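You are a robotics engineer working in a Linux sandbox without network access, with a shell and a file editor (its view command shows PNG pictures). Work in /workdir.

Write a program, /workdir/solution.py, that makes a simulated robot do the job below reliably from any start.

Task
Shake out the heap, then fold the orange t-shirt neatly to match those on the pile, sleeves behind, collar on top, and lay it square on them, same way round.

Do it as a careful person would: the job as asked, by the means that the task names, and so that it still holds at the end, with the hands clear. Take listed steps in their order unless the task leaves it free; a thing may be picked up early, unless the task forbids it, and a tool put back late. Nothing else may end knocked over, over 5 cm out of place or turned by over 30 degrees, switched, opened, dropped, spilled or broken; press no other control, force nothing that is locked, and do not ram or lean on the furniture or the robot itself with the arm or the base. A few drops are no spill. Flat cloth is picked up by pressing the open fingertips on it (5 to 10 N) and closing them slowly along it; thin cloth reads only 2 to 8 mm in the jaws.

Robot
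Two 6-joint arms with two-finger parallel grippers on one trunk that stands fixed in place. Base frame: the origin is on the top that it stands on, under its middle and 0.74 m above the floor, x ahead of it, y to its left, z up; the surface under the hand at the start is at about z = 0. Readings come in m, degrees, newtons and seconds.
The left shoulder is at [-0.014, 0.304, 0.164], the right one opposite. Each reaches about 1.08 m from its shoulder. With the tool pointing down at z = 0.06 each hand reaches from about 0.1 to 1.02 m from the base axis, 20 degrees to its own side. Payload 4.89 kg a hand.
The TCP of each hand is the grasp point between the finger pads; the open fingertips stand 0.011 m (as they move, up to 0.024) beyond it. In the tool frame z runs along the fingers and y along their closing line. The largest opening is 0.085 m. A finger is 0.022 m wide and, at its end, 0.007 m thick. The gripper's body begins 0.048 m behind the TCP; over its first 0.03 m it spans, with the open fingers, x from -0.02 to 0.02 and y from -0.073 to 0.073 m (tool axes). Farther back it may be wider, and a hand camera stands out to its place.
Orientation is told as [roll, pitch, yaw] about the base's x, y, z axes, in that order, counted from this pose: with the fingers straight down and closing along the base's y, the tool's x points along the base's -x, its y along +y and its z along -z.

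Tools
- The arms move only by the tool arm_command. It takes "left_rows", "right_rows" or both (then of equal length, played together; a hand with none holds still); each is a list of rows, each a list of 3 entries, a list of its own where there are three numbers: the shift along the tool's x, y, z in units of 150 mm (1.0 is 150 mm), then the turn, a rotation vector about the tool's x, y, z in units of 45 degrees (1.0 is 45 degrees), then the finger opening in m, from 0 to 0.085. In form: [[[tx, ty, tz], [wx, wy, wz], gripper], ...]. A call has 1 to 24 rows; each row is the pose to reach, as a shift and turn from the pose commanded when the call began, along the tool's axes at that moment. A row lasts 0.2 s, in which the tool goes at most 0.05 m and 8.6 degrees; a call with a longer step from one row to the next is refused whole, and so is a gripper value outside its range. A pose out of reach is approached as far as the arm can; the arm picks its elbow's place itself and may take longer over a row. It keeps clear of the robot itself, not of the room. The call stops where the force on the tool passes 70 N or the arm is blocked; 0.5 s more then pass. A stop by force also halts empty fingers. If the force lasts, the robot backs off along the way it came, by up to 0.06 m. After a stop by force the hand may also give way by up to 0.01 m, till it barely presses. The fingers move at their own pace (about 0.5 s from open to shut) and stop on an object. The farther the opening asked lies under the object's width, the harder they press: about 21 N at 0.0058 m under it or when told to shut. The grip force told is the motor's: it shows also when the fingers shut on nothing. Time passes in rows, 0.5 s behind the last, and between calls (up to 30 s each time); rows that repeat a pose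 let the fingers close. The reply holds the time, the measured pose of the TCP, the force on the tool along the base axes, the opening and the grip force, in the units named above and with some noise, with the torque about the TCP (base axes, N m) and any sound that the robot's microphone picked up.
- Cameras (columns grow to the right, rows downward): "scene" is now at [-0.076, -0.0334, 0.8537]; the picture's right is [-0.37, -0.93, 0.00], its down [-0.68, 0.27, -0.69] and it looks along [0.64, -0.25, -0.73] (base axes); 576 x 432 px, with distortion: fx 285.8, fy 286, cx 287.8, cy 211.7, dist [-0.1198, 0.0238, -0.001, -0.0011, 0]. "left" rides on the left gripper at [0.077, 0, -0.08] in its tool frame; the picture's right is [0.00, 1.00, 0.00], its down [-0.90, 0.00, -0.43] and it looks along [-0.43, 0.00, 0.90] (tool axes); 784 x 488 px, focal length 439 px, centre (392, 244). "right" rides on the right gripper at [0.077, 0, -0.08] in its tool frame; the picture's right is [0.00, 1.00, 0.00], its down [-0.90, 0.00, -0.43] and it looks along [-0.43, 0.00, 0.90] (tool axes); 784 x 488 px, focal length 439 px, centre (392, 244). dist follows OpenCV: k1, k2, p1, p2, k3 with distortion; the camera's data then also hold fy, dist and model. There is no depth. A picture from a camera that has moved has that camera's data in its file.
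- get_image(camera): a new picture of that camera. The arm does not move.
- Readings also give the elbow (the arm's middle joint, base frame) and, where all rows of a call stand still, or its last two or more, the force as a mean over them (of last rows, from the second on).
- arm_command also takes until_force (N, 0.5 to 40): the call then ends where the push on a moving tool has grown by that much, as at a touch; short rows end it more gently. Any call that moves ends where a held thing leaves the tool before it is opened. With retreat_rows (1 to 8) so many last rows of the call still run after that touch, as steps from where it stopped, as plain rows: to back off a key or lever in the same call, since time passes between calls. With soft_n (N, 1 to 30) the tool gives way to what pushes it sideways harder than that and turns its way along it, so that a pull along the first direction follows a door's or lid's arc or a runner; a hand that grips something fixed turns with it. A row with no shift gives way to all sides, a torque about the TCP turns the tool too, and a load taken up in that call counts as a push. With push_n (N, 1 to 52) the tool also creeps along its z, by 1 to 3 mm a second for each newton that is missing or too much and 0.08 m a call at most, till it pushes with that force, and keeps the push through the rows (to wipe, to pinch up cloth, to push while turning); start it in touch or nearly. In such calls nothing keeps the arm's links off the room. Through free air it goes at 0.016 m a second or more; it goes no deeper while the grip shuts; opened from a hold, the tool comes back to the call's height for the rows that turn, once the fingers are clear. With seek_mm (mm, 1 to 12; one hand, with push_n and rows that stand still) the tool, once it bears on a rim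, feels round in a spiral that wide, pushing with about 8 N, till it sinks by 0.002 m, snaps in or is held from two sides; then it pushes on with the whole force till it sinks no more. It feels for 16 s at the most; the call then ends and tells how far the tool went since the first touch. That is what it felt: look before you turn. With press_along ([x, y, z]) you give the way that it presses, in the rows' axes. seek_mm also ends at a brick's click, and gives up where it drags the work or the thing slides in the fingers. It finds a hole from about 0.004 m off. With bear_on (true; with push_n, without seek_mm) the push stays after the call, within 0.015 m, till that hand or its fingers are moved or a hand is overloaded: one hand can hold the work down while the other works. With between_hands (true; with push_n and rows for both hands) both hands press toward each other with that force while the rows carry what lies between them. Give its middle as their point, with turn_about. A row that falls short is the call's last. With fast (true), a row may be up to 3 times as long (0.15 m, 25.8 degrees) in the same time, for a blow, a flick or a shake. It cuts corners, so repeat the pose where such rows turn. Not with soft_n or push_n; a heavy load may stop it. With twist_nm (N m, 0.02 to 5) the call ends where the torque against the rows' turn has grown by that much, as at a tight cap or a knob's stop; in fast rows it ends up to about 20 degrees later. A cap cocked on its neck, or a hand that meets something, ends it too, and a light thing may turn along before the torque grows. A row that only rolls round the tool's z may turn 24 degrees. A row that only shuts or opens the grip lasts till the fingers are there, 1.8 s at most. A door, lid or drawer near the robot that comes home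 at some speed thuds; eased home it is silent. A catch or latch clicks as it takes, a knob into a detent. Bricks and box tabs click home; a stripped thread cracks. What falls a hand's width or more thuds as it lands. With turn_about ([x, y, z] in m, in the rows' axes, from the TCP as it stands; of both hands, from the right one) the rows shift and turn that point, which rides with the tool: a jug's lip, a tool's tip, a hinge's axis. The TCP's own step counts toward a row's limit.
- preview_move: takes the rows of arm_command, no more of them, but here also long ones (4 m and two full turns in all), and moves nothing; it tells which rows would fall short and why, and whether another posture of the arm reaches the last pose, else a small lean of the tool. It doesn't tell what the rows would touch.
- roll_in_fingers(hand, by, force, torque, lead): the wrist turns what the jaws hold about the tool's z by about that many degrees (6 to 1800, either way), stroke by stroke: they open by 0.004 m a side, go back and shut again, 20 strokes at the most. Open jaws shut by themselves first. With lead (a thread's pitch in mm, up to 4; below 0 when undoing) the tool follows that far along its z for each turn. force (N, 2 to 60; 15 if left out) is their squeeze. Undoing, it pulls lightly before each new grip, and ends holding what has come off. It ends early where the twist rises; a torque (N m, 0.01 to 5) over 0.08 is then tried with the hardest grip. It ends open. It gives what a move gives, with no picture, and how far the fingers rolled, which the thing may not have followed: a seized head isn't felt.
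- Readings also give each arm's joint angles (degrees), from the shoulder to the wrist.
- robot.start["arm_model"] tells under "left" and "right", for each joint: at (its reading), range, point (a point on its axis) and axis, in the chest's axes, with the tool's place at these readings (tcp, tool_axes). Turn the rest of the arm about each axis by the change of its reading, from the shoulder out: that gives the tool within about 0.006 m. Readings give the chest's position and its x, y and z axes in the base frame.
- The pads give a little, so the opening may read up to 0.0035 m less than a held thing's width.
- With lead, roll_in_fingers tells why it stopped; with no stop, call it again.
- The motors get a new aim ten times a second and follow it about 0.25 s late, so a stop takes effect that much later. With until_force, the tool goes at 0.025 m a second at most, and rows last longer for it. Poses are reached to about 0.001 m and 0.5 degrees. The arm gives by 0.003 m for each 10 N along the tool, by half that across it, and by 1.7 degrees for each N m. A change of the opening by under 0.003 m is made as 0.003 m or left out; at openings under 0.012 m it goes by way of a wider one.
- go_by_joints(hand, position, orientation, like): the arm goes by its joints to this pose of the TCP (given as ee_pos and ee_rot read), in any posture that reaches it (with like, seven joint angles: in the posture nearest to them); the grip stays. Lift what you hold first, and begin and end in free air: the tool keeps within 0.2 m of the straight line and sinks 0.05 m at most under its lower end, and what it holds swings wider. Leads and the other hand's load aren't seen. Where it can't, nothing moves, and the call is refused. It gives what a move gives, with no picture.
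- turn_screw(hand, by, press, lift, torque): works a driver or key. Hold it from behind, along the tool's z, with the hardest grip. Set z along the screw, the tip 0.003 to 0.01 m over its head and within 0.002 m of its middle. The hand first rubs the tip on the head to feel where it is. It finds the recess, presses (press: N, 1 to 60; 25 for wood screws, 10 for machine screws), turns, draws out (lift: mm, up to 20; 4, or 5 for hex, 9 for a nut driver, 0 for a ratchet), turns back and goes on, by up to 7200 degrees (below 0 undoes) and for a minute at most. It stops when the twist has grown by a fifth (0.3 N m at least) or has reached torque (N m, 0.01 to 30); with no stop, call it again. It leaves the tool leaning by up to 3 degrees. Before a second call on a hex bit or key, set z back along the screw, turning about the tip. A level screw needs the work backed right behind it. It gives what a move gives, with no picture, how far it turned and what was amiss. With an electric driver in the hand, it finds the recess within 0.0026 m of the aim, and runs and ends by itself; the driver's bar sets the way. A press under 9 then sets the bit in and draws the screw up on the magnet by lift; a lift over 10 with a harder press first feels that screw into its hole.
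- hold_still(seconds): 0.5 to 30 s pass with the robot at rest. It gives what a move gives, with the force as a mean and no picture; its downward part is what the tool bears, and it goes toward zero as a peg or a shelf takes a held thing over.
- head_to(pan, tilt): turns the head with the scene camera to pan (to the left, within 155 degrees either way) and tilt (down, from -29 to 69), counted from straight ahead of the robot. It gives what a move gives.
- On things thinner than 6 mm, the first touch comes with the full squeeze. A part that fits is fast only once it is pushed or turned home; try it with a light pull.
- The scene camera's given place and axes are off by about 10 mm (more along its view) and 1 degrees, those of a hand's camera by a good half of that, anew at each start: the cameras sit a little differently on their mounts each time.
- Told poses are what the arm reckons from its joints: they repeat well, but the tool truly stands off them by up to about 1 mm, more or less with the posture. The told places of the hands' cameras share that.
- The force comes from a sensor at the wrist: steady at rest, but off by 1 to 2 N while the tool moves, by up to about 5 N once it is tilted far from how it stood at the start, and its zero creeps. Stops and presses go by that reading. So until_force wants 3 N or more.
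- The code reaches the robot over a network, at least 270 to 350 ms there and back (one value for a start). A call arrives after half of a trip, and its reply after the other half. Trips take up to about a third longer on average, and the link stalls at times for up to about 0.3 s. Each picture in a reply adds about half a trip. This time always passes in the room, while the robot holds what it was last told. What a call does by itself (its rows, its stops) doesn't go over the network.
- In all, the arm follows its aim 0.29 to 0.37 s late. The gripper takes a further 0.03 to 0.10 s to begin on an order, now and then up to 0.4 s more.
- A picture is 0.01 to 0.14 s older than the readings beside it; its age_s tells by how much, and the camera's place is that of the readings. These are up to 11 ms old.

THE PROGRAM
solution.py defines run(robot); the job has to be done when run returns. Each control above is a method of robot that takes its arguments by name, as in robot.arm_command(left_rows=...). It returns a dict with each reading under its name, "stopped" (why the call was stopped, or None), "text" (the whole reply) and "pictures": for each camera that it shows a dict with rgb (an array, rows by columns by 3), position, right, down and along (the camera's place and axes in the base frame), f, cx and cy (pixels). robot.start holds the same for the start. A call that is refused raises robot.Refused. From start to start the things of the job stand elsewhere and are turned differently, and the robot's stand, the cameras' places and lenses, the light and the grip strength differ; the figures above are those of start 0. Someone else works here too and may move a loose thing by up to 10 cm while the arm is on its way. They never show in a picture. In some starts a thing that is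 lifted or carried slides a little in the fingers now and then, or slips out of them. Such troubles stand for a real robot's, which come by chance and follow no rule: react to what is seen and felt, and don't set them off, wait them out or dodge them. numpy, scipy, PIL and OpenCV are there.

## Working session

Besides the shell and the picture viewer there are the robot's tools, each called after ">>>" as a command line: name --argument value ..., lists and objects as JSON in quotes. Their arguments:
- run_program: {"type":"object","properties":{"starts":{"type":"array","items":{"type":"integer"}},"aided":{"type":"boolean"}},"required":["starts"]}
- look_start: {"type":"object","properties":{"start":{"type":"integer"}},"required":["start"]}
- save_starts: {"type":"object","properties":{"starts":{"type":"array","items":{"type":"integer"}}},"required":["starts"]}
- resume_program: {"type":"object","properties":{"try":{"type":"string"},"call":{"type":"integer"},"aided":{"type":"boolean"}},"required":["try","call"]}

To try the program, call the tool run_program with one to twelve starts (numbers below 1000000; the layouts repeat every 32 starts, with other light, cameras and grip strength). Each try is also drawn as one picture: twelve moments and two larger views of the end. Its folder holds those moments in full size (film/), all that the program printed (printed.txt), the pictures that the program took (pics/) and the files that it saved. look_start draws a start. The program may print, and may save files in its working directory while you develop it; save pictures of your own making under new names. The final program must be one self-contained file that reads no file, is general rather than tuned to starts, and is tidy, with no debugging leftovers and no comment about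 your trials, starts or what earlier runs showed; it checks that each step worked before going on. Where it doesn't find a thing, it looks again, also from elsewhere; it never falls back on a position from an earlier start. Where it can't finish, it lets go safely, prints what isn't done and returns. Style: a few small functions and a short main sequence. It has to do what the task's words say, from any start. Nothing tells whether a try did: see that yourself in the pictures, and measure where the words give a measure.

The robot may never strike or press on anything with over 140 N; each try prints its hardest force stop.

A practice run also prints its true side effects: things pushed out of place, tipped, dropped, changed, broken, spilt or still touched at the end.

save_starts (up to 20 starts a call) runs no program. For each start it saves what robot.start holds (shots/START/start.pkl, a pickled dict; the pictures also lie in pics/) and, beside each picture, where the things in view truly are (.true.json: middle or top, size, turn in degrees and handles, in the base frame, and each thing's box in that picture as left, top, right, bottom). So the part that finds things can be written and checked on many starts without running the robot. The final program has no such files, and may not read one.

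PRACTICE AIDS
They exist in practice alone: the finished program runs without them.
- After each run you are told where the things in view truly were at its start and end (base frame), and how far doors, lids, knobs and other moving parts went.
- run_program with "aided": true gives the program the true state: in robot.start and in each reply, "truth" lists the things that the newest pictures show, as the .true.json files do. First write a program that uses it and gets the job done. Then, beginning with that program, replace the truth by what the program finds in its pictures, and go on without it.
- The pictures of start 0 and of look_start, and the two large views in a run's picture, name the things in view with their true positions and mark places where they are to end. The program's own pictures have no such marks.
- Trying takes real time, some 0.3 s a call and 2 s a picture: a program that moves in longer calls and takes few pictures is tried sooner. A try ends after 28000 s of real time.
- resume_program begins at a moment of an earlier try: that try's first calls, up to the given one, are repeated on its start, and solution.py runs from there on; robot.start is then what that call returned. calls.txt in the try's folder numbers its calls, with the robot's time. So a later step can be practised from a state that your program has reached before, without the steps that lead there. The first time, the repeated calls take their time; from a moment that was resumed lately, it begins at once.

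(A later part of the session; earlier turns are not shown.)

```bash
cd /workdir; cat dev/v/b_arm.py
```

```text
# ---------------------------------------------------------------- the arms' reach
# A pose is the fingertips' x, y, z, the yaw, and the wrist's lean toward x and y (degrees).
# A stance is the left and the right hand's pose, and a path is a row of stances.

SHOULDERS = np.array([[0.06, 0.42, 0.164], [0.06, -0.42, 0.164]])
REST = np.array([[0.4, 0.34, 0.42, 45, 0, 0], [0.45, -0.3, 0.42, -45, 0, 0]])
MAST = np.array([-0.05, 0.0])
POSTS = np.c_[np.vstack([SHOULDERS[:, :2], MAST]), np.zeros(3)]
DOWN = np.diag([-1.0, 1.0, -1.0])
TIP = 0.0245
HAND = [(0, 0.022, -0.012), (0, -0.022, -0.012), (0, 0.036, -0.09), (0, -0.036, -0.09), (0.077, 0, -0.11), (0, 0, -0.17)]
RADII = np.array([0.016, 0.016, 0.036, 0.036, 0.033, 0.045, 0.055, 0.055, 0.055, 0.045, 0.045, 0.045, 0.06, 0.065, 0.055, 0.055, 0.07])
SHY = RADII + np.array([0.022, 0.022, 0.012, 0.012] + [0.006] * 9 + [0.04, 0.03, 0.015, 0.015])
LEANS = np.vstack([[0, 0], *[size * unit(np.arange(8) * np.pi / 4) for size in (14, 28, 42)]])
TWISTS = (0, 90, 180, 270)
PILE_TOP = 0.041
STEPS = 3


def tool_axes(poses):
    flat = np.reshape(poses, (-1, np.shape(poses)[-1]))
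    lean = Rotation.from_rotvec(np.c_[-flat[:, 5], flat[:, 4], 0 * flat[:, 4]], degrees=True).as_matrix()
    yaw = Rotation.from_rotvec(flat[:, 3:4] * UP, degrees=True).as_matrix()
    return (lean @ yaw @ DOWN).reshape(*np.shape(poses)[:-1], 3, 3)


def leaned(poses, leans):
    """The poses with a lean added, given across and along the fingers' closing line."""
    ahead = unit(np.radians(poses[..., 3]))
    added = leans[..., :1] * ahead + leans[..., 1:] * ahead[..., ::-1] * [-1, 1]
    return poses + np.concatenate([0 * added, 0 * added, added], -1)


def arm_balls(hand, poses):
    """The middles of balls that cover the arm, and the room that its joints have left."""
    axes, shoulder, side = tool_axes(poses), SHOULDERS[hand], 2 * hand - 1
    tip, z = poses[..., :3], axes[..., 2]
    wrist = tip - (TIP + 0.242) * z
    radius = norm((wrist - shoulder)[..., :2])
    swing = heading(wrist - shoulder) - side * np.arcsin(np.minimum(0.134 / radius, 1))
    across = np.stack([-np.sin(swing), np.cos(swing), 0 * swing], -1)
    link = np.cross(z, across)
    knuckle = wrist - 0.1 * link / norm(link)[..., None]
    forearm = knuckle - side * 0.134 * across
    span = norm(forearm - shoulder)[..., None]
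    line, rise = (forearm - shoulder) / span, (span ** 2 + 0.425 ** 2 - 0.392 ** 2) / (2 * span)
    elbow = shoulder + rise * line + np.sqrt(np.maximum(0.425 ** 2 - rise ** 2, 0)) * np.cross(line, across)
    balls = [tip + axes @ spot for spot in HAND] + [wrist, knuckle]
    balls += [forearm + share * (elbow - forearm) for share in np.linspace(0, 1, 5)]
    balls += [elbow + share * (shoulder - elbow) + side * 0.137 * across for share in np.linspace(0, 1, 4)]
    roll = np.radians(poses[..., 3]) - swing
    roll += wrap(heading(-np.einsum("...i,...ij", link, axes)) - roll)
    limits = [0.81 - span[..., 0], span[..., 0] - 0.2, radius - 0.19, 0.1 * (3.03 - abs(roll)), 0.002 * (55 - norm(poses[..., 4:]))]
    own = norm(np.stack(balls[:7], -2) - balls[-1][..., None, :]) - [0.1, 0.1, 0.135, 0.135, 0.105, 0.17, 0.22]
    return np.stack(balls, -2), np.concatenate([np.stack(limits, -1), own], -1)


def arms_gaps(left, right):
    pairs = ((left, right), (right, left))
    return np.concatenate([(norm(a[..., :9, None, :] - b[..., None, :, :]) - SHY - SHY[:9, None]).min(-1) for a, b in pairs], -1)


def shortfall(gaps):
    return 100 * np.maximum(0.008 - gaps.min(-1), 0)


def crossing(paths):
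    return 10 * np.maximum(paths[..., 1, 1] - paths[..., 0, 1], 0).mean(-1)


def weak_pinch(leans):
    return (norm(leans) / 32) ** 4


class Room:
    """What is known of the table, the wall with its bins at the table's end, and the pile."""

    def __init__(self):
        self.table = self.pile = self.pile_size = None
        self.random = np.random.default_rng(0)

    def off_pile(self, points):
        excess = abs(local(self.pile, points)) - self.pile_size / 2
        return norm(np.maximum(excess, 0)) + np.minimum(excess.max(-1), 0)

    def pile_box(self):
        corners = place(self.pile, np.array([(1, 1), (1, -1), (-1, -1), (-1, 1)]) * (self.pile_size / 2 + 0.015))
        return np.vstack([np.c_[corners, np.full(4, height)] for height in (0, PILE_TOP)])

    def ground(self, points):
        return PILE_TOP * (self.off_pile(points) < 0.01)

    def inside(self, points):
        """How far the points lie from the table's edges; it reaches at least to behind the right arm's foot."""
        spots = local(self.table, points)
        return np.minimum(-spots.max(-1), spots[..., 1] - local(self.table, POSTS[1, :2])[1] + 0.08)

    def free(self, points):
        """How much bare table there is around the points."""
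        posts = (norm(points[..., None, :] - POSTS[:, :2]) - [0.1, 0.1, 0.07]).min(-1)
        return np.min([self.inside(points), self.off_pile(points) - 0.015, posts, points[..., 0] + 0.03], axis=0)

    def clearance(self, hand, poses):
        """The arm's balls, and the room that they and its joints have left."""
        balls, slack = arm_balls(hand, poses)
        flat, height = balls[..., :2], balls[..., 2]
        gaps = np.minimum(norm(flat - MAST) - 0.06, norm(flat - SHOULDERS[1 - hand, :2]) - 0.17)
        gaps[..., 2:] = np.minimum(gaps, height)[..., 2:]
        if self.table is not None:
            wall = (self.table[:2] - flat) @ unit(self.table[2] - np.pi / 2) + 0.01
            bins = np.stack([wall - 0.11, abs(height - 0.46) - 0.1], -1)
            gaps = np.min([gaps, wall, norm(np.maximum(bins, 0)) + np.minimum(bins.max(-1), 0)], axis=0)
        if self.pile is not None:
            pile = np.hypot(np.maximum(self.off_pile(flat[..., :5, :]) - 0.015, 0), np.maximum(height[..., :5] - PILE_TOP + 0.012, 0))
            gaps[..., :5] = np.minimum(gaps[..., :5], pile)
        return balls, np.concatenate([gaps - RADII, slack], -1)

    def curtain(self, left, right, load):
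        """How far cloth that hangs from the loaded hands stays from the arms and the table's edges."""
        a, b = ((left, right)[hand][..., :2, :].mean(-2, keepdims=True) for hand in (load[0], load[-1]))
        off = np.concatenate([left[..., 8:, :], right[..., 8:, :], POSTS + 0 * a], -2) - a
        share = np.clip((off * (b - a))[..., :2].sum(-1) / (norm((b - a)[..., :2]) ** 2 + 1e-9), 0, 1)
        off -= share[..., None] * (b - a)
        gaps = np.hypot(norm(off[..., :2]), np.maximum(off[..., 2], 0)) - np.r_[RADII[8:], RADII[8:], 0.08, 0.08, 0.05]
        gaps = np.concatenate([gaps, self.inside(a[..., :2]), self.inside(b[..., :2])], -1)
        return (gaps - 0.02 + np.maximum(0.16 - a[..., 2], 0)) / 2

    def gaps(self, stances, load=()):
        (left, left_gaps), (right, right_gaps) = (self.clearance(hand, stances[..., hand, :]) for hand in BOTH)
        cloth = [self.curtain(left, right, load)] if load else []
        return np.concatenate([left_gaps, right_gaps, arms_gaps(left, right), *cloth], -1)

    def ease(self, wished, give, load=()):
        """Bends a path as little as it takes to keep the arms clear; gives it, its cost and its narrowest gap."""
        count, nudges = len(wished), np.tile([1e-4] * 3 + [0.02] * 3, 2)
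        units = np.eye(12).reshape(12, 1, 2, 6) * give
        basis = leaned(wished + (units[:, :, :1] if load == BOTH else units) * [1, 1, 1, 0, 0, 0], units[..., 4:]) - wished
        basis = basis.reshape(12, count, 12)
        finer = np.maximum(1 - abs(np.arange(2 * count - 1)[:, None] / 2 - np.arange(count)), 0)

        def bent(x):
            return wished.reshape(count, 12) + np.einsum("nk,knd->nd", x.reshape(count, 12), basis)

        def cost(x):
            tried = finer @ bent(x) + np.eye(13, 12, -1)[:, None] * nudges
            strain = (np.minimum(self.gaps(tried.reshape(13, -1, 2, 6), load) - 0.012, 0) ** 2).sum(-1) / 0.01 ** 2
            slope = np.einsum("nd,knd->nk", finer.T @ (strain[1:] - strain[0]).T / nudges, basis)
            steps = np.diff(x.reshape(count, 12), axis=0, prepend=0, append=0)
            return strain[0].sum() + 0.05 * x @ x + 0.5 * (steps ** 2).sum(), (slope - np.diff(steps, axis=0)).ravel() + 0.1 * x
        best = optimize.minimize(cost, np.zeros(give.size), jac=True, bounds=[(-4, 4)] * give.size, options={"maxfun": 70, "ftol": 1e-3})
        path = bent(best.x).reshape(count, 2, 6)
        return path, best.fun, self.gaps(divided(path, 0.03, 8), load).min()

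    def rough(self, hand, poses):
        """For rows of key poses, a pinch first: the cost of each row at its best leans, and the arm's balls."""
        balls, gaps = self.clearance(hand, poses)
        costs = shortfall(gaps)
        for key in range(poses.shape[1]):
            tight, leans = np.nonzero(costs[:, key])[0], LEANS if key else LEANS[abs(LEANS[:, 1]) < 1]
            if len(tight):
                tried, gaps = self.clearance(hand, leaned(poses[tight, key, None], leans))
                cost = shortfall(gaps) + weak_pinch(leans) * (0.1 if key else 1)
                balls[tight, key], costs[tight, key] = tried[np.arange(len(tight)), cost.argmin(1)], cost.min(1)
        return costs.sum(1), balls

    def rate(self, tracks, askew):
        """Rough costs and key stances for each way that the hands can share these tracks; askew is the cost of a crosswise grip."""
        load, arms = BOTH[2 - tracks.shape[2]:], {}
        for hand, grip, twist in itertools.product(load, range(len(load)), TWISTS):
            poses = tracks[:, :, grip].copy()
            roll = poses[..., 3] + twist - np.degrees(heading(poses[..., :2] - SHOULDERS[hand, :2])) + 20 * (2 * hand - 1)
            poses[..., 3] += twist - 360 * np.round(roll.mean(1) / 360)[:, None]
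            costs, balls = self.rough(hand, poses)
            arms.setdefault((hand, grip), []).append((poses, costs + askew * (twist % 180 > 0), balls))
        if load == BOTH:
            pairs = [pair for grip in BOTH for pair in itertools.product(arms[0, grip], arms[1, 1 - grip])]
        else:
            idle = 0 * tracks[:, :, 0] + REST[0]
            pairs = [((idle, 0, arm_balls(0, idle)[0]), arm) for arm in arms[1, 0]]
        stances = np.array([np.stack([a[0], b[0]], 2) for a, b in pairs])
        costs = [a[1] + b[1] for a, b in pairs] + crossing(stances) + (np.ptp(tracks[:, :, 0, 3], axis=1) / 90) ** 3
        for cost, (a, b), hopeful in zip(costs, pairs, costs < costs.min(0) + 12):
            left, right = a[2][hopeful], b[2][hopeful]
            cost[hopeful] += (shortfall(arms_gaps(left, right)) + shortfall(self.curtain(left, right, load))).sum(1)
            cost[~hopeful] += 30
        return costs, stances

    def plan(self, tracks, askew, extra=0):
        """The easiest of these tracks: its number, and its path from over the pinch on, with STEPS stances to each key."""
        costs, ways = self.rate(tracks, askew)
        extra, options = extra + 0 * costs, []
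        order = np.argsort(costs + extra + 2 * costs.argsort(0).argsort(0), axis=None)
        for count, way in enumerate(zip(*np.unravel_index(order[:24], costs.shape))):
            keys = np.vstack([ways[way][:1] + 0.13 * RISE, ways[way]])
            wished = np.vstack([*(np.linspace(a, b, STEPS, endpoint=False) for a, b in zip(keys, keys[1:])), keys[-1:]])
            give = freedom(wished, 0.12)
            give[STEPS] *= [0, 0, 0, 0, 1, 0]
            give[4 * STEPS:, :, :3] *= 0.3
            path, cost, gap = self.ease(wished, give, BOTH[2 - tracks.shape[2]:])
            cost = cost / 10 - 200 * min(gap, 0) + crossing(path) + weak_pinch(path[STEPS, :, 4:]).sum()
            crosswise = abs(np.sin(np.radians(keys[0, :, 3] - tracks[way[1], 0, 0, 3])))[2 - tracks.shape[2]:].sum()
            options += [(cost + askew * crosswise + extra[way], way[1], path)] * bool(gap > -0.012)
            if options and (cost < 0.8 and not crosswise > 0.5 or count > 10):
                break
        if not options:
            raise Cramped("the arms cannot make that move")
        return min(options, key=lambda option: option[0])[1:]

    def choose(self, footprint, tracks, askew):
        """Frames on the table where this footprint has room and the tracks that go with it are easy, and their costs."""
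        footprint = filled(footprint)
        frames = np.c_[place(self.table, self.random.uniform(-0.8, 0, (30000, 2))), self.random.uniform(-np.pi, np.pi, 30000)]
        for count, errors in ((300, [0]), (100, [0]), (36, 0.02 * unit(np.arange(4) * np.pi / 2) @ np.eye(2, 3))):
            cramped = 100 * np.maximum(0.025 - self.free(place(frames, footprint)).min(1), 0)
            kept = np.argsort(cramped + self.random.uniform(0, 1.5, len(frames)) * (count > 200))[:count]
            now = self.rate(tracks(frames[kept])[0], askew)[0].min(0)
            later = sum(self.rate(track, askew)[0].min(0) for track in tracks(np.vstack([frames[kept] + error for error in errors]))[1:])
            costs = cramped[kept] + later.reshape(len(errors), -1).mean(0)
            order = np.argsort(costs + now)[:6]
            best = frames[kept][order]
            frames = np.vstack([best, *(best + self.random.normal(0, [0.02, 0.02, 0.1], (count // 10, 6, 3)))])
        return best, costs[order]


def freedom(path, share):
    """How far each number of a path may readily give: the place by a share of its height, and the lean."""
    return np.minimum(path[..., 2:3], 0.4) * [share, share, share / 2, 0, 0, 0] + [0, 0, 0, 0, 20, 20]


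def track(frames, spots, twist=90):
    """Poses from frames (track, key) and spots (key, grip: across, along, height, lean across, lean along)."""
    spots = np.array(spots, float)
    frames = np.broadcast_to(frames, (len(frames), len(spots), 3))
    yaw = np.degrees(np.unwrap(frames[..., 2:], axis=1)) + twist
    columns = [place(frames, spots[..., :2]), spots[..., 2:3], yaw[..., None], place(frames * [0, 0, 1], spots[..., 3:])]
    return np.concatenate([np.broadcast_to(c, (len(frames), *spots.shape[:2], c.shape[-1])) for c in columns], -1)


def between(a, b, share=0.5):
    return a + share * np.concatenate([(b - a)[..., :2], wrap(b - a)[..., 2:]], -1)


def divided(stances, shift, turn):
    """The path through these stances in steps of at most this shift and turn."""
    legs = [stances[:1]]
    for a, b in zip(stances, stances[1:]):
        lean = norm((b - a)[:, 4:])
        count = max((lean + abs(b - a)[:, 3]).max() / turn, (norm((b - a)[:, :3]) + TIP * np.radians(lean)).max() / shift)
        legs.append(np.linspace(a, b, int(count) + 2)[1:])
    return np.vstack(legs)
```

```bash
cd /workdir; cat dev/v/c_cell.py
```

```text
# ---------------------------------------------------------------- the robot at work

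class Cell:
    def __init__(self, robot):
        self.robot, self.state, self.room = robot, robot.start, Room()
        self.grip = np.full(2, OPEN)
        self.cast = self.fix = self.shirt = self.dropped_at = None

    def reading(self, hand, name):
        return np.array(self.state[f"{HANDS[hand]}_{name}"])

    def axes(self, hand):
        return Rotation.from_euler("xyz", self.reading(hand, "ee_rot"), degrees=True).as_matrix() @ DOWN

    def pose(self, hand):
        axes, joints = self.axes(hand), self.reading(hand, "joint angles")
        turn = np.cross(UP, -axes[:, 2])
        turn *= np.arccos(np.clip(-axes[2, 2], -1, 1)) / max(norm(turn), 1e-9)
        yaw = np.radians(joints[0] - joints[6]) * (2 * hand - 1)
        yaw += wrap(heading((Rotation.from_rotvec(-turn).as_matrix() @ axes @ DOWN)[:, 0]) - yaw)
        return np.array([*(self.reading(hand, "ee_pos") + TIP * axes[:, 2]), *np.degrees([yaw, turn[1], -turn[0]])])

    def stance(self):
        return np.array([self.pose(hand) for hand in BOTH])

    def load(self):
        return [hand for hand in BOTH if self.grip[hand] == 0]

    def holds(self, hand):
        return self.grip[hand] == 0 and self.reading(hand, "gripper_width") > 0.0012

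    def send(self, path, hands=BOTH, **options):
        """One call along this path, with the fingers at their present setting."""
        for hand in hands:
            poses, axes = np.array(path)[:, hand], self.axes(hand)
            goals = tool_axes(poses)
            shifts = (poses[:, :3] - TIP * goals[:, :, 2] - self.reading(hand, "ee_pos")) @ axes / 0.15
            turns = Rotation.from_matrix(axes.T @ goals).as_rotvec(degrees=True) / 45
            options[HANDS[hand] + "_rows"] = [[s.tolist(), t.tolist(), float(self.grip[hand])] for s, t in zip(shifts, turns)]
        try:
            self.state = self.robot.arm_command(**options)
        except self.robot.Refused as refusal:
            raise Trouble(f"a move was refused: {refusal}")
        if "passed its limit" in (self.state["stopped"] or ""):
            raise Trouble("a hand met something")

    def fingers(self, hands, opening, **options):
        self.grip[hands] = opening
        self.send([self.stance()], hands, **options)

    def follow(self, path):
        """Goes along the path, takes it up again where a call ends early, and tells whether it arrived."""
        setbacks = 0
        while len(path) and setbacks < 3:
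            path = divided([self.stance(), *path], 0.047, 8)[1:]
            self.send(path[:24])
            if not all(map(self.holds, self.load())):
                raise Trouble("the shirt slipped from the fingers")
            off = norm((path[:24] - self.stance()) * [1, 1, 1, 0.002, 0.002, 0.002]).max(1)
            setbacks += off[-1] > 0.015
            path = path[len(off) if off[-1] <= 0.015 else min(off.argmin() + 1, len(off) - 1):]
        return len(path) == 0

    def eased(self, stances, share):
        wished = divided([self.stance(), *stances], 0.07, 30)
        give = freedom(wished, share)
        give[0] = 0
        return self.room.ease(wished, give, self.load())

    def travel(self, goal):
        """Takes the empty hands to this stance: together or, where they would meet, one after the other."""
        now, options, self.grip[:] = self.stance(), [], OPEN
        ways = [[goal], [[goal[0], now[1]], goal], [[now[0], goal[1]], goal], [[REST[0], now[1]], [REST[0], goal[1]], goal], [REST, goal]]
        for way in ways:
            options.append(self.eased(np.array(way), 0.3))
            if options[-1][2] > min(0, self.room.gaps(np.array([now, goal])).min() - 0.005):
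                break
        return self.follow(max(options, key=lambda option: option[2])[0][1:])

    # ------------------------------------------------------------ looking

    def picture(self, hand):
        pic = self.robot.get_image(camera=HANDS[hand])["pictures"][HANDS[hand]]
        return pic if self.fix is None else corrected(dict(pic, cast=self.cast[hand]), self.fix[hand])

    def watch_from(self, *poses):
        self.travel(np.array(poses, float))
        return [self.picture(hand) for hand in BOTH]

    def overview(self, shift=0.0):
        return self.watch_from([0.42 - shift, -0.02 + shift, 0.47, 90, 0, 10], [0.42 - shift, -0.26 + shift, 0.47, -90, 0, -10])

    def survey(self):
        """Calibrates the hand cameras and finds the table and the pile."""
        pics = [self.robot.start["pictures"][name] for name in HANDS]
        pics += self.watch_from([0.38, 0.06, 0.33, 0, 0, 0], [0.42, -0.24, 0.33, 0, 0, 0])
        pics += self.watch_from([0.38, 0.06, 0.38, -80, 0, 0], [0.42, -0.24, 0.38, -135, 0, 0])
        pics += self.overview()
        self.cast = [colour_cast(pics[hand::2]) for hand in BOTH]
        pics = [dict(pic, cast=self.cast[k % 2]) for k, pic in enumerate(pics)]
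        self.fix = calibrate(pics)
        pics = [corrected(pic, self.fix[k % 2]) for k, pic in enumerate(pics)]
        cloth, wood, _, seen = from_above(pics[-2:], 0.0)
        self.room.table = find_table(cloth, wood, seen)
        for shift in (0.08, 0.16, 0.0):
            cloth, _, white, _ = from_above(pics, PILE_TOP)
            shapes = [Shape(mask, white) for mask in parts(cloth, 0.015)]
            for shape in sorted(shapes, key=lambda s: (s.area > 0.1, -s.centre[1]))[:2]:
                if self.measure_pile(shape.centre):
                    return
            pics = self.overview(shift)
        raise Trouble("the pile is not in view")

    def view_of(self, point):
        """A hand camera's picture from straight above this point."""
        hand = int(point[1] < -0.1)
        views = np.array([REST] * 19)
        views[:, hand] = [[*(point + 0.035 * unit(a)), 0.36, np.degrees(a), *(22 * unit(a))] for a in np.radians(np.arange(-135, 136, 15))]
        self.travel(views[(shortfall(self.room.gaps(views)) + abs(views[:, hand, 3] - self.pose(hand)[3]) / 1000).argmin()])
        return self.picture(hand)

    def without_pile(self, pic):
        return dict(pic, blind=[in_picture(pic, self.room.pile_box())])

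    def look_down(self, point, height):
        """The cloth at this point, seen from close by."""
        pic = self.view_of(point)
        cloth, _, white, _ = from_above([pic if height > PILE_TOP / 2 else self.without_pile(pic)], height)
        masks = parts(cloth & (norm(GRID - point) < 0.3))
        return Shape(min(masks, key=lambda mask: norm(GRID[mask] - point).mean()), white) if masks else None

    def measure_pile(self, near):
        shape = self.look_down(near, PILE_TOP - 0.01)
        if shape is None or shape.emblem is None:
            return False
        frame, size = shape.rectangle(heading(shape.emblem - shape.centre))
        if abs(size - PACKET).max() > 0.035 or shape.area < 0.85 * size.prod():
            return False
        self.room.pile, self.room.pile_size = frame, size
        return True

    def look(self):
        """The shirt as it lies now, with further views where its outline is hidden."""
        pics = self.overview()
        if from_above(pics, PILE_TOP)[1][self.room.off_pile(GRID) < -0.015].mean() > 0.08:
            self.measure_pile(self.room.pile[:2])
        for more in (True, True, False):
            cloth, wood, white, _ = from_above([self.without_pile(pic) for pic in pics], 0.006)
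            masks = parts(cloth & (local(self.room.table, GRID).max(-1) < 0.04), 0.008)
            rim = ndimage.binary_dilation(masks[0], iterations=5) if masks else True
            hidden = parts(rim & ~cloth & ~wood & (self.room.free(GRID) > 0), 0.0002)
            if not (hidden and more):
                break
            pics.append(self.view_of(GRID[hidden[0]].mean(0)))
        if not masks and (self.dropped_at is None or self.room.off_pile(self.dropped_at).min() > 0.05):
            raise Trouble("the shirt is not in view")
        self.shirt = Shape(masks[0], white) if masks else self.look_down(self.room.pile[:2], PILE_TOP)
        return self.shirt

    # ------------------------------------------------------------ handling cloth

    def aim(self, path, hands):
        """Hovers over the path's pinch and shifts it by as much as the cloth's edge is seen to be off from there."""
        if not self.travel(path[0]):
            raise Trouble("the hands did not get over the shirt")
        shifts = np.stack(np.meshgrid(*[np.arange(-0.04, 0.041, 0.004)] * 2), -1).reshape(-1, 2)
        for hand in hands:
            pose = path[STEPS, hand]
            cloth, _, _, seen = from_above([self.without_pile(self.picture(hand))], pose[2] + 0.003)
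            near = seen & (norm(GRID - pose[:2]) < 0.05)
            if near.sum() > 400:
                wrong = ((sample(self.shirt.field, GRID[near] - shifts[:, None]) > 0) != cloth[near]).mean(1)
                best = (wrong + 2 * norm(shifts)).argmin()
                if wrong[best] > 0.2 or norm(shifts[best]) > 0.03:
                    raise Moved("the shirt has been moved")
                path[1:STEPS + 2, hand, :2] += shifts[best]

    def pinch(self, path, hands=BOTH, opening=0.04, thickness=0.0012):
        """Presses the open fingertips on the cloth and closes them along it, anew where they took too few layers."""
        self.aim(path, hands)
        down, missing = path[1:STEPS + 1].copy(), hands
        down[-1, :, 2] += 0.011 * np.sin(np.radians(norm(down[-1, :, 4:])))
        self.grip[hands] = opening
        self.follow(down)
        for again in range(3):
            self.fingers(missing, 0, push_n=10)
            missing = [hand for hand in hands if self.reading(hand, "gripper_width") < thickness]
            if not missing or again == 2:
                break
            self.fingers(missing, 0.06)
            down = np.array([self.stance()] * 2)
            for hand in missing:
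                down[:, hand, :2] = self.shirt.inset(down[0, hand, :2], self.shirt.depth(down[:1, hand, :2])[0] + 0.005)
                down[:, hand, 2] += [0.02, 0.003]
            self.follow(down)
        if not all(map(self.holds, hands)):
            self.release(hands)
            raise Moved("the fingers found no cloth")

    def release(self, hands=BOTH, sweep=(0, 0)):
        """Opens the fingers, brushes the cloth's edge flat with them if asked, and draws them back."""
        self.dropped_at = self.stance()[hands, :2]
        self.fingers(hands, 0.03)
        away = np.array([self.stance()] * 3)
        away[:, hands, :2] += sweep
        away[1:, hands, :3] -= 0.03 * tool_axes(away[0, hands])[..., 2]
        away[2, hands, 2] += 0.1
        self.follow(self.eased(away, 0.15)[0][1:])

    def let_go(self):
        """Lowers whatever the hands still hold toward the middle of the table, and opens them."""
        self.grip[[hand for hand in self.load() if not self.holds(hand)]] = OPEN
        load, goal = self.load(), np.array([self.stance()] * 2)
        if load and goal[0, load, 2].max() > 0.08:
            middle = GRID.reshape(-1, 2)[self.room.free(GRID).argmax()]
            goal[:, :, :2] += 0.7 * (middle - goal[0, load, :2].mean(0))
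            goal[1, load, 2] = 0.06
            self.follow(self.eased(goal, 0.15)[0][1:])
        if load:
            self.release(load)

    def shake(self, depth):
        """Jerks the loaded hands down and up again, as far as the arms have room."""
        dips = self.stance() - np.linspace(0, depth, 5)[:, None, None] * RISE
        low = dips[np.cumprod(self.room.gaps(dips[1:]).min(-1) > -0.005).sum()]
        self.send([low, dips[0], low, dips[0], dips[0]], self.load(), fast=True)

    def stretch(self, path, limit):
        """Draws the hands apart till the cloth is taut; gives the path with the hands that far apart."""
        self.send(divided(self.eased(apart(self.stance()[None], limit), 0.03)[0], 0.047, 8)[1:25], until_force=3)
        span = norm(np.subtract(*self.stance()[:, :2])) - (0.015 if self.state["stopped"] else 0)
        return self.eased(apart(path, span), 0.03)[0][1:]


def apart(path, span):
    """The path with the hands at this distance from each other."""
    line = path[:, 0, :2] - path[:, 1, :2]
    step = (span / norm(line)[:, None] - 1) * line / 2
    return path + np.stack([step, -step], 1) @ np.eye(2, 6)
```

```bash
cd /workdir; cat dev/v/d_task.py; cat dev/v/y_var.py; cat dev/v/z_dev.py
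```

```text
# ---------------------------------------------------------------- hanging the shirt up and laying it down

LIFT, HANG = STEPS + 1, 4 * STEPS + 1
LOOSE, STRICT = 1, 5


def line_frame(a, b):
    """The frame between two grips, with b on its right."""
    return np.array([*(a + b) / 2, heading(b - a) + np.pi / 2])


def hang_tracks(start, span, ends, end_span, height, way=1):
    """Tracks that lift cloth from the start frame till it hangs and draw it down onto the table, to the end frames."""
    ends = ends + [0, 0, np.pi * (way < 0)]
    hang = ends - way * (height + 0.03) * unit(ends[:, 2]) @ np.eye(2, 3)
    start = np.broadcast_to(start, ends.shape)
    frames = np.stack([start, between(start, hang, 0.2), between(start, hang, 0.6), hang, between(hang, ends), ends], 1)
    keys = zip([span] * 3 + [end_span] * 3, [0.002, 0.35 * height, 0.85 * height, height, height / 2, 0.014], [0, 0, 0, 0, 10, 20])
    return track(frames, [[(sign * width / 2, 0, z, 0, way * lean) for sign in ((-1, 1) if span else (0,))] for width, z, lean in keys])


def pinch_track(frames, a, b):
    a, b = np.array(a), np.array(b)
    return track(frames[:, None], [[(*a, 0.002, 0, 0), (*b, 0.002, 0, 0)]], np.degrees(heading(b - a)) - 90)


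def is_heap(cell, shirt):
    return bool(shirt.area < 0.034 and cell.dropped_at is None or cell.room.ground(shirt.centre))


def dangle(cell, shirt):
    """Lifts the shirt by one place, shakes it, and draws it out on the table so that its lowest part lies last."""
    compact = is_heap(cell, shirt)
    places = [shirt.inset(shirt.centre, 0.03)]
    if not compact:
        end = shirt.hull[norm(shirt.hull[:, None] - (shirt.centre if cell.dropped_at is None else cell.dropped_at)).min(1).argmax()]
        places = [shirt.inset(tip, 0.012) for tip in (end, shirt.hull[norm(shirt.hull - end).argmax()])] + places
    starts = [np.append(spot, heading(shirt.centre - spot) + np.pi / 2) for spot in places]
    rope = [(-0.07, 0.02), (0.07, 0.02), (-0.09, -0.3), (0.09, -0.3), (-0.06, -0.55), (0.06, -0.55)]
    goals, costs = cell.room.choose(rope, lambda frames: [hang_tracks(starts[0], 0, frames, 0, 0.64), pinch_track(frames, (0, 0), (0, -0.5))], LOOSE)
    tracks = np.vstack([hang_tracks(start, 0, goals, 0, 0.64) for start in starts])
    tracks[:, 0, 0, 2] += cell.room.ground(tracks[:, 0, 0, :2])
    _, path = cell.room.plan(tracks, LOOSE, np.concatenate([costs + dislike for dislike in (0, 5, 12)[:len(starts)]]))
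    if not (compact and take_from_top(cell, path)):
        cell.pinch(path, RIGHT)
    cell.follow(path[LIFT + compact:HANG])
    cell.shake(0.12)
    cell.follow(path[HANG:])
    cell.release(RIGHT)


def take_from_top(cell, path):
    """Grips a heap no deeper than it takes to get hold of it."""
    cell.aim(path, RIGHT)
    for stance in divided(path[1:STEPS], 0.025, 90)[1:]:
        cell.grip[RIGHT] = 0.04
        cell.follow([stance])
        cell.fingers(RIGHT, 0)
        if cell.holds(1):
            return True
        cell.fingers(RIGHT, 0.04)
    return False


def spread(cell, grips, reach, height, footprint, then, dislikes, askew=LOOSE):
    """Takes the shirt by two places, stretches and shakes it, and draws it down flat, as it lay or turned over."""
    start, span = line_frame(*grips), norm(grips[1] - grips[0])
    options = []
    for way, dislike in zip((1, -1), dislikes):
        def tracks(frames):
            return [hang_tracks(start, span, frames, max(reach, span), height, way), pinch_track(frames, *mirror(then, way))]
        goals, costs = cell.room.choose(mirror(footprint, way), tracks, askew)
        options.append((tracks(goals)[0], costs + dislike))
    tracks, costs = map(np.concatenate, zip(*options))
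    _, path = cell.room.plan(tracks, askew, costs)
    slack = apart(path[STEPS:HANG], span * np.maximum(1 - path[STEPS:HANG, 0, 2:3], 0.92))
    rise = cell.room.ease(slack, freedom(slack, 0.06), BOTH)[0]
    cell.pinch(path)
    cell.follow(rise[1:])
    path = cell.stretch(path[HANG - 1:], max(reach, span))
    cell.follow(path[:1])
    cell.shake(0.1)
    cell.follow(path[1:])
    cell.release()


def grips_at(shirt, tips):
    """Grips near two tips, ordered so that the cloth lies behind their frame, and whether that kept their order."""
    order = 1 if local(line_frame(*tips), shirt.centre)[1] < 0 else -1
    return np.array([shirt.inset(tip, 0.012) for tip in tips])[::order], order


def spread_by_ends(cell, shirt):
    footprint = [(-0.29, 0), (0.29, 0), (-0.22, -0.2), (0.22, -0.2), (-0.12, -0.35), (0.12, -0.35)]
    spread(cell, grips_at(shirt, shirt.ends())[0], 0.58, 0.42, footprint, [(-0.13, -0.3), (0.13, -0.3)], (0, 0))


def spread_by_shoulders(cell, shirt, frame):
    """Lets the shirt hang as from a hanger, so that its front and back fall into line, and lays it down with its print up."""
    grips = grips_at(shirt, place(frame, SHOULDER_GRIPS))[0]
    footprint = [(-0.21, 0), (0.21, 0), (-0.06, 0.04), (0.06, 0.04), (-0.185, -0.45), (0.185, -0.45)]
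    face_up = (norm(local(frame, shirt.white) - EMBLEM) < 0.07).sum() > 10
    then = FOLD_GRIPS - [FOLD, SHOULDER_GRIPS[0, 1]]
    spread(cell, grips, norm(grips[1] - grips[0]) + 0.01, 0.47, footprint, then, (0, 12) if face_up else (12, 0), STRICT)


def spread_by_side(cell, shirt):
    """Takes a cuff and the hem's corner below it, and lays the shirt down with its print up."""
    grips, side = grips_at(shirt, shirt.side()[0])
    held = line_frame(CUFF, HEM)
    footprint = mirror(local(held, [(0.28, 0.38), (0.182, 0), (0.058, 0.498), (-0.14, 0.465), (-0.182, 0.3), (-0.182, 0)]), side)
    then = mirror(local(held, FOLD_GRIPS), side)
    spread(cell, grips, norm(CUFF - HEM) + 0.03, 0.5, footprint, then, (0, 12) if len(shirt.white) > 30 else (12, 0))


def open_sides(shirt):
    """The sides that the fold can begin on, with their frames, if the shirt lies open with its print up."""
    if shirt.emblem is None or shirt.area < 0.15:
        return []
    fits = [(side, *shirt.match(outline)) for side in (-1, 1) for outline in (mirror(OPEN_SIDE, side), whole(BODY, BODY))]
    found = {side: frame for side, share, frame in fits if share > 0.8 and norm(local(frame, shirt.emblem) - EMBLEM) < 0.022
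             and (abs(shirt.depth(place(frame, mirror(FOLD_GRIPS, side))) - 0.012) < 0.012).all()}
    return list(found.items())


def find_shoulders(shirt):
    """The shirt's frame if its collar and both shoulders lie flat."""
    outlines = [whole(np.vstack([SHOULDER, SLEEVE]), SHOULDER, side) for side in (-1, 1)] + [whole(BODY, BODY)]
    share, frame = max((shirt.match(outline, within=0.006) for outline in outlines), key=lambda fit: fit[0])
    return frame if share > 0.62 and (shirt.depth(place(frame, SHOULDER_GRIPS)) > 0).all() else None


def useful_moves(shirt, done):
    """The moves that would open the shirt further, best first, after those done since it last hung by one tip."""
    last, moves = done[-1] if done else None, []
    if len(done) < 7 and shirt.area > 0.07:
        frame = find_shoulders(shirt)
        moves += [(spread_by_shoulders, frame)] * (frame is not None)
        moves += [(spread_by_side,)] * bool(shirt.side()[1] < (3.4 if shirt.area > 0.11 else 2.4) and last is not dangle)
        moves.sort(key=lambda move: move[0] is last and shirt.emblem is not None)
    if len(done) < 7 and (last is dangle or shirt.area > 0.13) and norm(np.subtract(*shirt.ends())) > 0.485:
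        moves.append((spread_by_ends,))
    return moves + [(dangle,)]


def shake_out(cell):
    """Works on the shirt till it lies open, then begins the fold; gives the side that is still open, and the frame."""
    done = []
    for _ in range(30):
        shirt = cell.look()
        sides, heap = open_sides(shirt), is_heap(cell, shirt)
        for move, *details in [(turn_over, sides)] * bool(sides) + useful_moves(shirt, done):
            try:
                result = move(cell, shirt, *details)
            except Cramped:
                continue
            except Trouble as trouble:
                print("looking again:", trouble)
                cell.let_go()
                break
            if move is turn_over:
                return result
            done = [] if heap else [dangle] if move is dangle else done + [move]
            break
    raise Trouble("the shirt does not come to lie open")


# ---------------------------------------------------------------- folding

def side_tracks(frames, side):
    arcs = [[(side * (crease + (a - crease) * np.cos(s)), b, 0.014 + 0.85 * (a - crease) * np.sin(s), -side * 40 * max(2 * s / np.pi - 1, 0), 0)
             for (a, b), crease in ((CUFF, FOLD + 0.028), (HEM, FOLD + 0.01))] for s in np.radians(np.arange(0, 181, 45))]
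    tracks = track(frames[:, None], arcs, 0)
    tracks[:, 0, :, 2] = 0.002
    return tracks


def cross_tracks(frames, grips=((-0.08, 0.02), (0.08, 0.02))):
    arc, crease = [(1, 0.004, 0), (0.6, 0.14, 0), (0, 0.2, 0.3), (-0.6, 0.12, 0.8), (-1, V["end_z"], 1)], V["crease"]
    return track(frames[:, None], [[(a, crease + share * (b - crease), z, 12 * np.sign(a), V["lean"] * tilt) for a, b in grips] for share, z, tilt in arc], V["twist"])


def packet_frames(frames):
    return np.c_[place(frames, [(0, 0.75 * LENGTH)])[:, 0], frames[:, 2]]


def pile_tracks(frames, pile, size=PACKET):
    half, edge = size[0] / 2 - 0.022, size[1] / 2 - 0.016
    pile = np.broadcast_to(pile, frames.shape)
    keys = [(frames, -edge, 0.008, 0), (frames, 0.05 - edge, 0.13, 0), (between(frames, pile), -0.08, 0.27, 0),
            (pile, -0.15, 0.27, 0), (pile, 0.02, 0.14, 25), (pile, 0.105, PILE_TOP + 0.02, 30)]
    spots = [[(sign * half, along, z, sign * 12, tilt) for sign in (-1, 1)] for _, along, z, tilt in keys]
    return track(np.stack([key[0] for key in keys], 1), spots)


def turn_over(cell, shirt, sides):
    """Lifts the shirt along one fold line and lays it on its front, with that side folded onto its back."""
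    options, layouts = [], []
    for side, frame in sides:
        grips = place(frame, mirror(FOLD_GRIPS, side))[::side]
        start, span = line_frame(*grips), norm(grips[1] - grips[0])

        def tracks(frames):
            ends = np.c_[place(frames, [(-side * FOLD, FOLD_GRIPS[:, 1].mean())])[:, 0], frames[:, 2] + side * np.pi / 2]
            return [hang_tracks(start, span, ends, span + 0.006, 0.42, -1), side_tracks(frames, side)[:, ::2],
                    cross_tracks(frames)[:, ::2], pile_tracks(packet_frames(frames), cell.room.pile)[:, [0, 2, 3, 5]]]
        goals, costs = cell.room.choose(whole(OPEN_SIDE, FOLDED_SIDE, side), tracks, STRICT)
        options.append((tracks(goals)[0], costs))
        layouts += [(side, goal) for goal in goals]
    tracks, costs = map(np.concatenate, zip(*options))
    number, path = cell.room.plan(tracks, STRICT, costs)
    cell.pinch(path, BOTH, V["open_a"], 0.003)
    cell.follow(path[LIFT:HANG])
    cell.shake(0.04)
    cell.follow(path[HANG:])
    cell.release()
    return layouts[number]


def check(cell, outline, frame, complaint):
    shirt = cell.look()
    share, frame = shirt.match(outline, frame[2])
    if share < 0.75 or shirt.emblem is not None:
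        raise Trouble(complaint)
    return frame


def carry(cell, tracks, opening, thickness, sweep=(0, 0)):
    _, path = cell.room.plan(tracks, STRICT)
    cell.pinch(path, BOTH, opening, thickness)
    cell.follow(path[LIFT:])
    cell.release(BOTH, sweep)


def fold_side(cell, side, frame):
    frame = check(cell, whole(OPEN_SIDE, FOLDED_SIDE, side), frame, "the shirt did not come down flat")
    carry(cell, side_tracks(frame[None], side), 0.04, 0.0012, -side * V["sweep_b"] * unit(frame[2] - np.pi / 2))
    return frame


def fold_across(cell, frame):
    """Folds the hem's end over onto the collar's; gives the packet's frame."""
    frame = check(cell, whole(FOLDED_SIDE, FOLDED_SIDE), frame, "the sides are not folded straight")
    spots = local(frame, cell.shirt.points)
    sides = np.percentile(spots[abs(spots[:, 1] - 0.04) < 0.015, 0], [1, 99]) + [V["in_a"], -V["in_a"]]
    grips = [(across, spots[abs(spots[:, 0] - across) < 0.005, 1].min() + V["in_b"]) for across in sides]
    carry(cell, cross_tracks(frame[None], grips), V["w"], 0.0027, V["sweep"] * unit(frame[2]))
    return packet_frames(frame[None])[0]


def check_packet(shirt, near):
    if shirt is None or shirt.emblem is not None:
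        raise Trouble("the hem's half is not on top")
    frame, size = shirt.rectangle(near)
    if abs(size - PACKET).max() > 0.045 or shirt.area < 0.8 * size.prod():
        raise Trouble("the folded shirt is not square")
    return frame, size


def lay_on_pile(cell, frame):
    cell.measure_pile(cell.room.pile[:2])
    cell.shirt = cell.look_down(frame[:2], 0.012)
    frame, size = check_packet(cell.shirt, frame[2])
    carry(cell, pile_tracks(frame[None], cell.room.pile, size), 0.045, 0.004)
    stack = cell.look_down(cell.room.pile[:2], PILE_TOP + 0.012)
    stack.rectangle(cell.room.pile[2])


def insist(step, *args):
    """Does a step, and begins it anew where the shirt was not found under the fingers."""
    for _ in range(3):
        try:
            return step(*args)
        except Moved as trouble:
            print("looking again:", trouble)
    return step(*args)


def run(robot):
    cell = Cell(robot)
    cell.survey()
    for _ in range(V["attempts"]):
        try:
            side, frame = shake_out(cell)
            frame = insist(fold_side, cell, side, frame)
            frame = insist(fold_across, cell, frame)
            return insist(lay_on_pile, cell, frame)
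        except Trouble as trouble:
            print("starting again:", trouble)
            cell.let_go()


import os
try: _n = int(os.getcwd().split('start')[-1].split('_')[0])
except ValueError: _n = int(os.environ.get('N', 0))
V = dict(twist=90, lean=40, crease=.225, sweep=0, in_a=.022, in_b=.012, w=.04, end_z=.02, sweep_b=.022, cap=3000, attempts=3, open_a=.04)
SHOULDER_GRIPS = np.array([[(-.125, .452), (.125, .452)], [(-.15, .442), (.15, .442)]][_n // 32 % 2])


# ======== development hooks
import os, time, pickle, traceback
from PIL import Image
np.set_printoptions(suppress=True, precision=3, linewidth=250)
T0 = time.time(); CELLS = []; COUNT = [0]; PICS = []; CALLS = [0]
class Enough(BaseException): pass
def log(*a):
    t = CELLS[0].state['time'] if CELLS else 0
    with open('log.txt', 'a') as f: f.write(f'[{time.time()-T0:5.0f} {t:4.0f} #{CALLS[0]}] ' + ' '.join(map(str, a)) + '\n')
def hands(c): return ' '.join(f"{'lr'[h]}{c.pose(h)[:3].round(3)}{c.pose(h)[3:].round(0)} F{c.reading(h, 'contact_force').round(0)} w{c.reading(h, 'gripper_width')}" for h in BOTH)
def short(r):
    if isinstance(r, (tuple, list)): return '(' + ', '.join(short(x) for x in r) + ')'
    if isinstance(r, Shape): return f'Shape(area {r.area:.3f} c {r.centre} emb {r.emblem})'
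    if isinstance(r, (float, np.floating)): return f'{r:.3f}'
    if isinstance(r, np.ndarray) and r.ndim > 1: return str(r.shape)
    return str(r)[:80]
def hook(owner, name, before=False, state=False):
    f = owner[name] if isinstance(owner, dict) else getattr(owner, name)
    def g(*a, **k):
        if before: log('>>', name)
        try: r = f(*a, **k)
        except Trouble as e: log('!!', name, e); raise
        if r is not None or state: log(name, short(r) if r is not None else '', hands(CELLS[0]) if state else '')
        return r
    owner.__setitem__(name, g) if isinstance(owner, dict) else setattr(owner, name, g)
def rgb_top(pics, height):
    best = np.zeros(GRID.shape[:2]); out = np.zeros((*best.shape, 3), 'u1')
    for pic in pics:
        rays = np.dstack([GRID, np.full(best.shape, height)]) - pic['position']; d = np.maximum(rays @ pic['along'], 1e-3)
        u, v = ((pic[c] + pic['f'] * (rays @ pic[x]) / d).astype('f4') for c, x in (('cx', 'right'), ('cy', 'down')))
        w = cv2.remap(colours(pic)[3].astype('f4'), u, v, 1) / (1 + norm(rays[..., :2]))
        out[w > best] = cv2.remap(pic['rgb'], u, v, 1)[w > best]; best = np.maximum(best, w)
    return out
_fa = from_above
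def from_above(pics, height):
    PICS[:] = [pics, height]; return _fa(pics, height)
def snap(tag, shape):
    c = CELLS[0]; COUNT[0] += 1; im = rgb_top(*PICS); px = lambda p: np.round((np.asarray(p) - CORNER) / CELL).astype('i4')
    if c.room.pile is not None: cv2.polylines(im, [px(place(c.room.pile, c.room.pile_size / 2 * np.array([[1, 1], [1, -1], [-1, -1], [-1, 1]])))], True, (0, 0, 255))
    cv2.polylines(im, [px(place(c.room.table, [(-1, 0), (0, 0), (0, -.8)]))], False, (0, 0, 255))
    Image.fromarray(np.ascontiguousarray(np.swapaxes(im, 0, 1)[::-1, ::-1][50:])).save(f'top{COUNT[0]:02d}_{tag}.png')
    pickle.dump(dict(mask=None if shape is None else np.packbits(shape.field > 0), emblem=None if shape is None else shape.emblem, table=c.room.table, pile=c.room.pile, size=c.room.pile_size,
                     height=PICS[1], truth=TRUTH[0], pics=[dict(p, rgb=cv2.imencode('.jpg', p['rgb'], [1, 97])[1]) for p in PICS[0]]), open(f'view{COUNT[0]:02d}.pkl', 'wb'))
    log('picture', COUNT[0], tag, len(PICS[0]))
    ts = TRUTH[0]['things'] if isinstance(TRUTH[0], dict) else TRUTH[0] or []
    log('  truth', *[{k: v for k, v in t.items() if k not in ('box', 'name', 'corners')} for t in ts if 'lies_open' in t])
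_look, _down, _init, _send, _pic = Cell.look, Cell.look_down, Cell.__init__, Cell.send, Cell.picture
def look(c):
    s = _look(c); snap('look', s); log('side', round(s.side()[1], 2))
    if time.time() - T0 > V.get('cap', 1e9): raise Enough
    return s
def look_down(c, *a): s = _down(c, *a); snap('down', s); return s
def init(c, r): _init(c, Spy(r)); CELLS[:] = [c]
TRUTH = [None]
class Spy:
    def __init__(s, r): s.r = r
    def __getattr__(s, n): return getattr(s.r, n)
    def get_image(s, **k):
        r = s.r.get_image(**k); t = r.get('truth')
        if t: TRUTH[0] = t
        return r
def picture(c, h): CALLS[0] += 1; return _pic(c, h)
_fing = Cell.fingers
def fingers(c, hs, o, **k):
    _fing(c, hs, o, **k)
    if 'push_n' in k: log('  shut', k['push_n'], *[f"{'lr'[h]} {norm(c.pose(h)[4:]):.0f}deg w{c.reading(h, 'gripper_width')}" for h in hs])
Cell.fingers = fingers
def send(c, path, hs=BOTH, **k):
    CALLS[0] += 1; gap = c.room.gaps(np.array(path))
    try: _send(c, path, hs, **k)
    finally:
        odd = [l[:200] for l in c.state['text'].split('\n') if 'reach' in l or 'sound' in l or 'heard' in l]
        if c.state['stopped'] or odd or gap.min() < -.012: log('  call:', (c.state['stopped'] or '')[:200], *odd, f'model {gap.min():.3f} k{gap.min(0).argmin()}', hands(c))
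Cell.look, Cell.look_down, Cell.__init__, Cell.send, Cell.picture = look, look_down, init, send, picture
_aim = Cell.aim
def aim(c, path, hs):
    old = path[STEPS, :, :2].copy(); _aim(c, path, hs); log('aim', *(path[STEPS, :, :2] - old))
Cell.aim = aim
_rel = Cell.release
def release(c, *a): log('release', hands(c)); _rel(c, *a)
Cell.release = release
for n in ('pinch', 'stretch'): hook(Cell, n, state=True)
for n in ('look', 'look_down'): hook(Cell, n)
for n in ('match', 'rectangle'): hook(Shape, n)
for n in ('plan', 'choose'): hook(Room, n)
for n in ('find_table',): hook(globals(), n)
hook(globals(), 'take_from_top', state=True)
for n in ('dangle', 'spread_by_ends', 'spread_by_sleeves', 'spread_by_side', 'turn_over', 'fold_side', 'fold_across', 'lay_on_pile'): hook(globals(), n, True)
_run = run
def run(robot):
    try: _run(robot)
    except Enough: log('time cap')
    except Exception: log(traceback.format_exc()); raise
    log('end')
```

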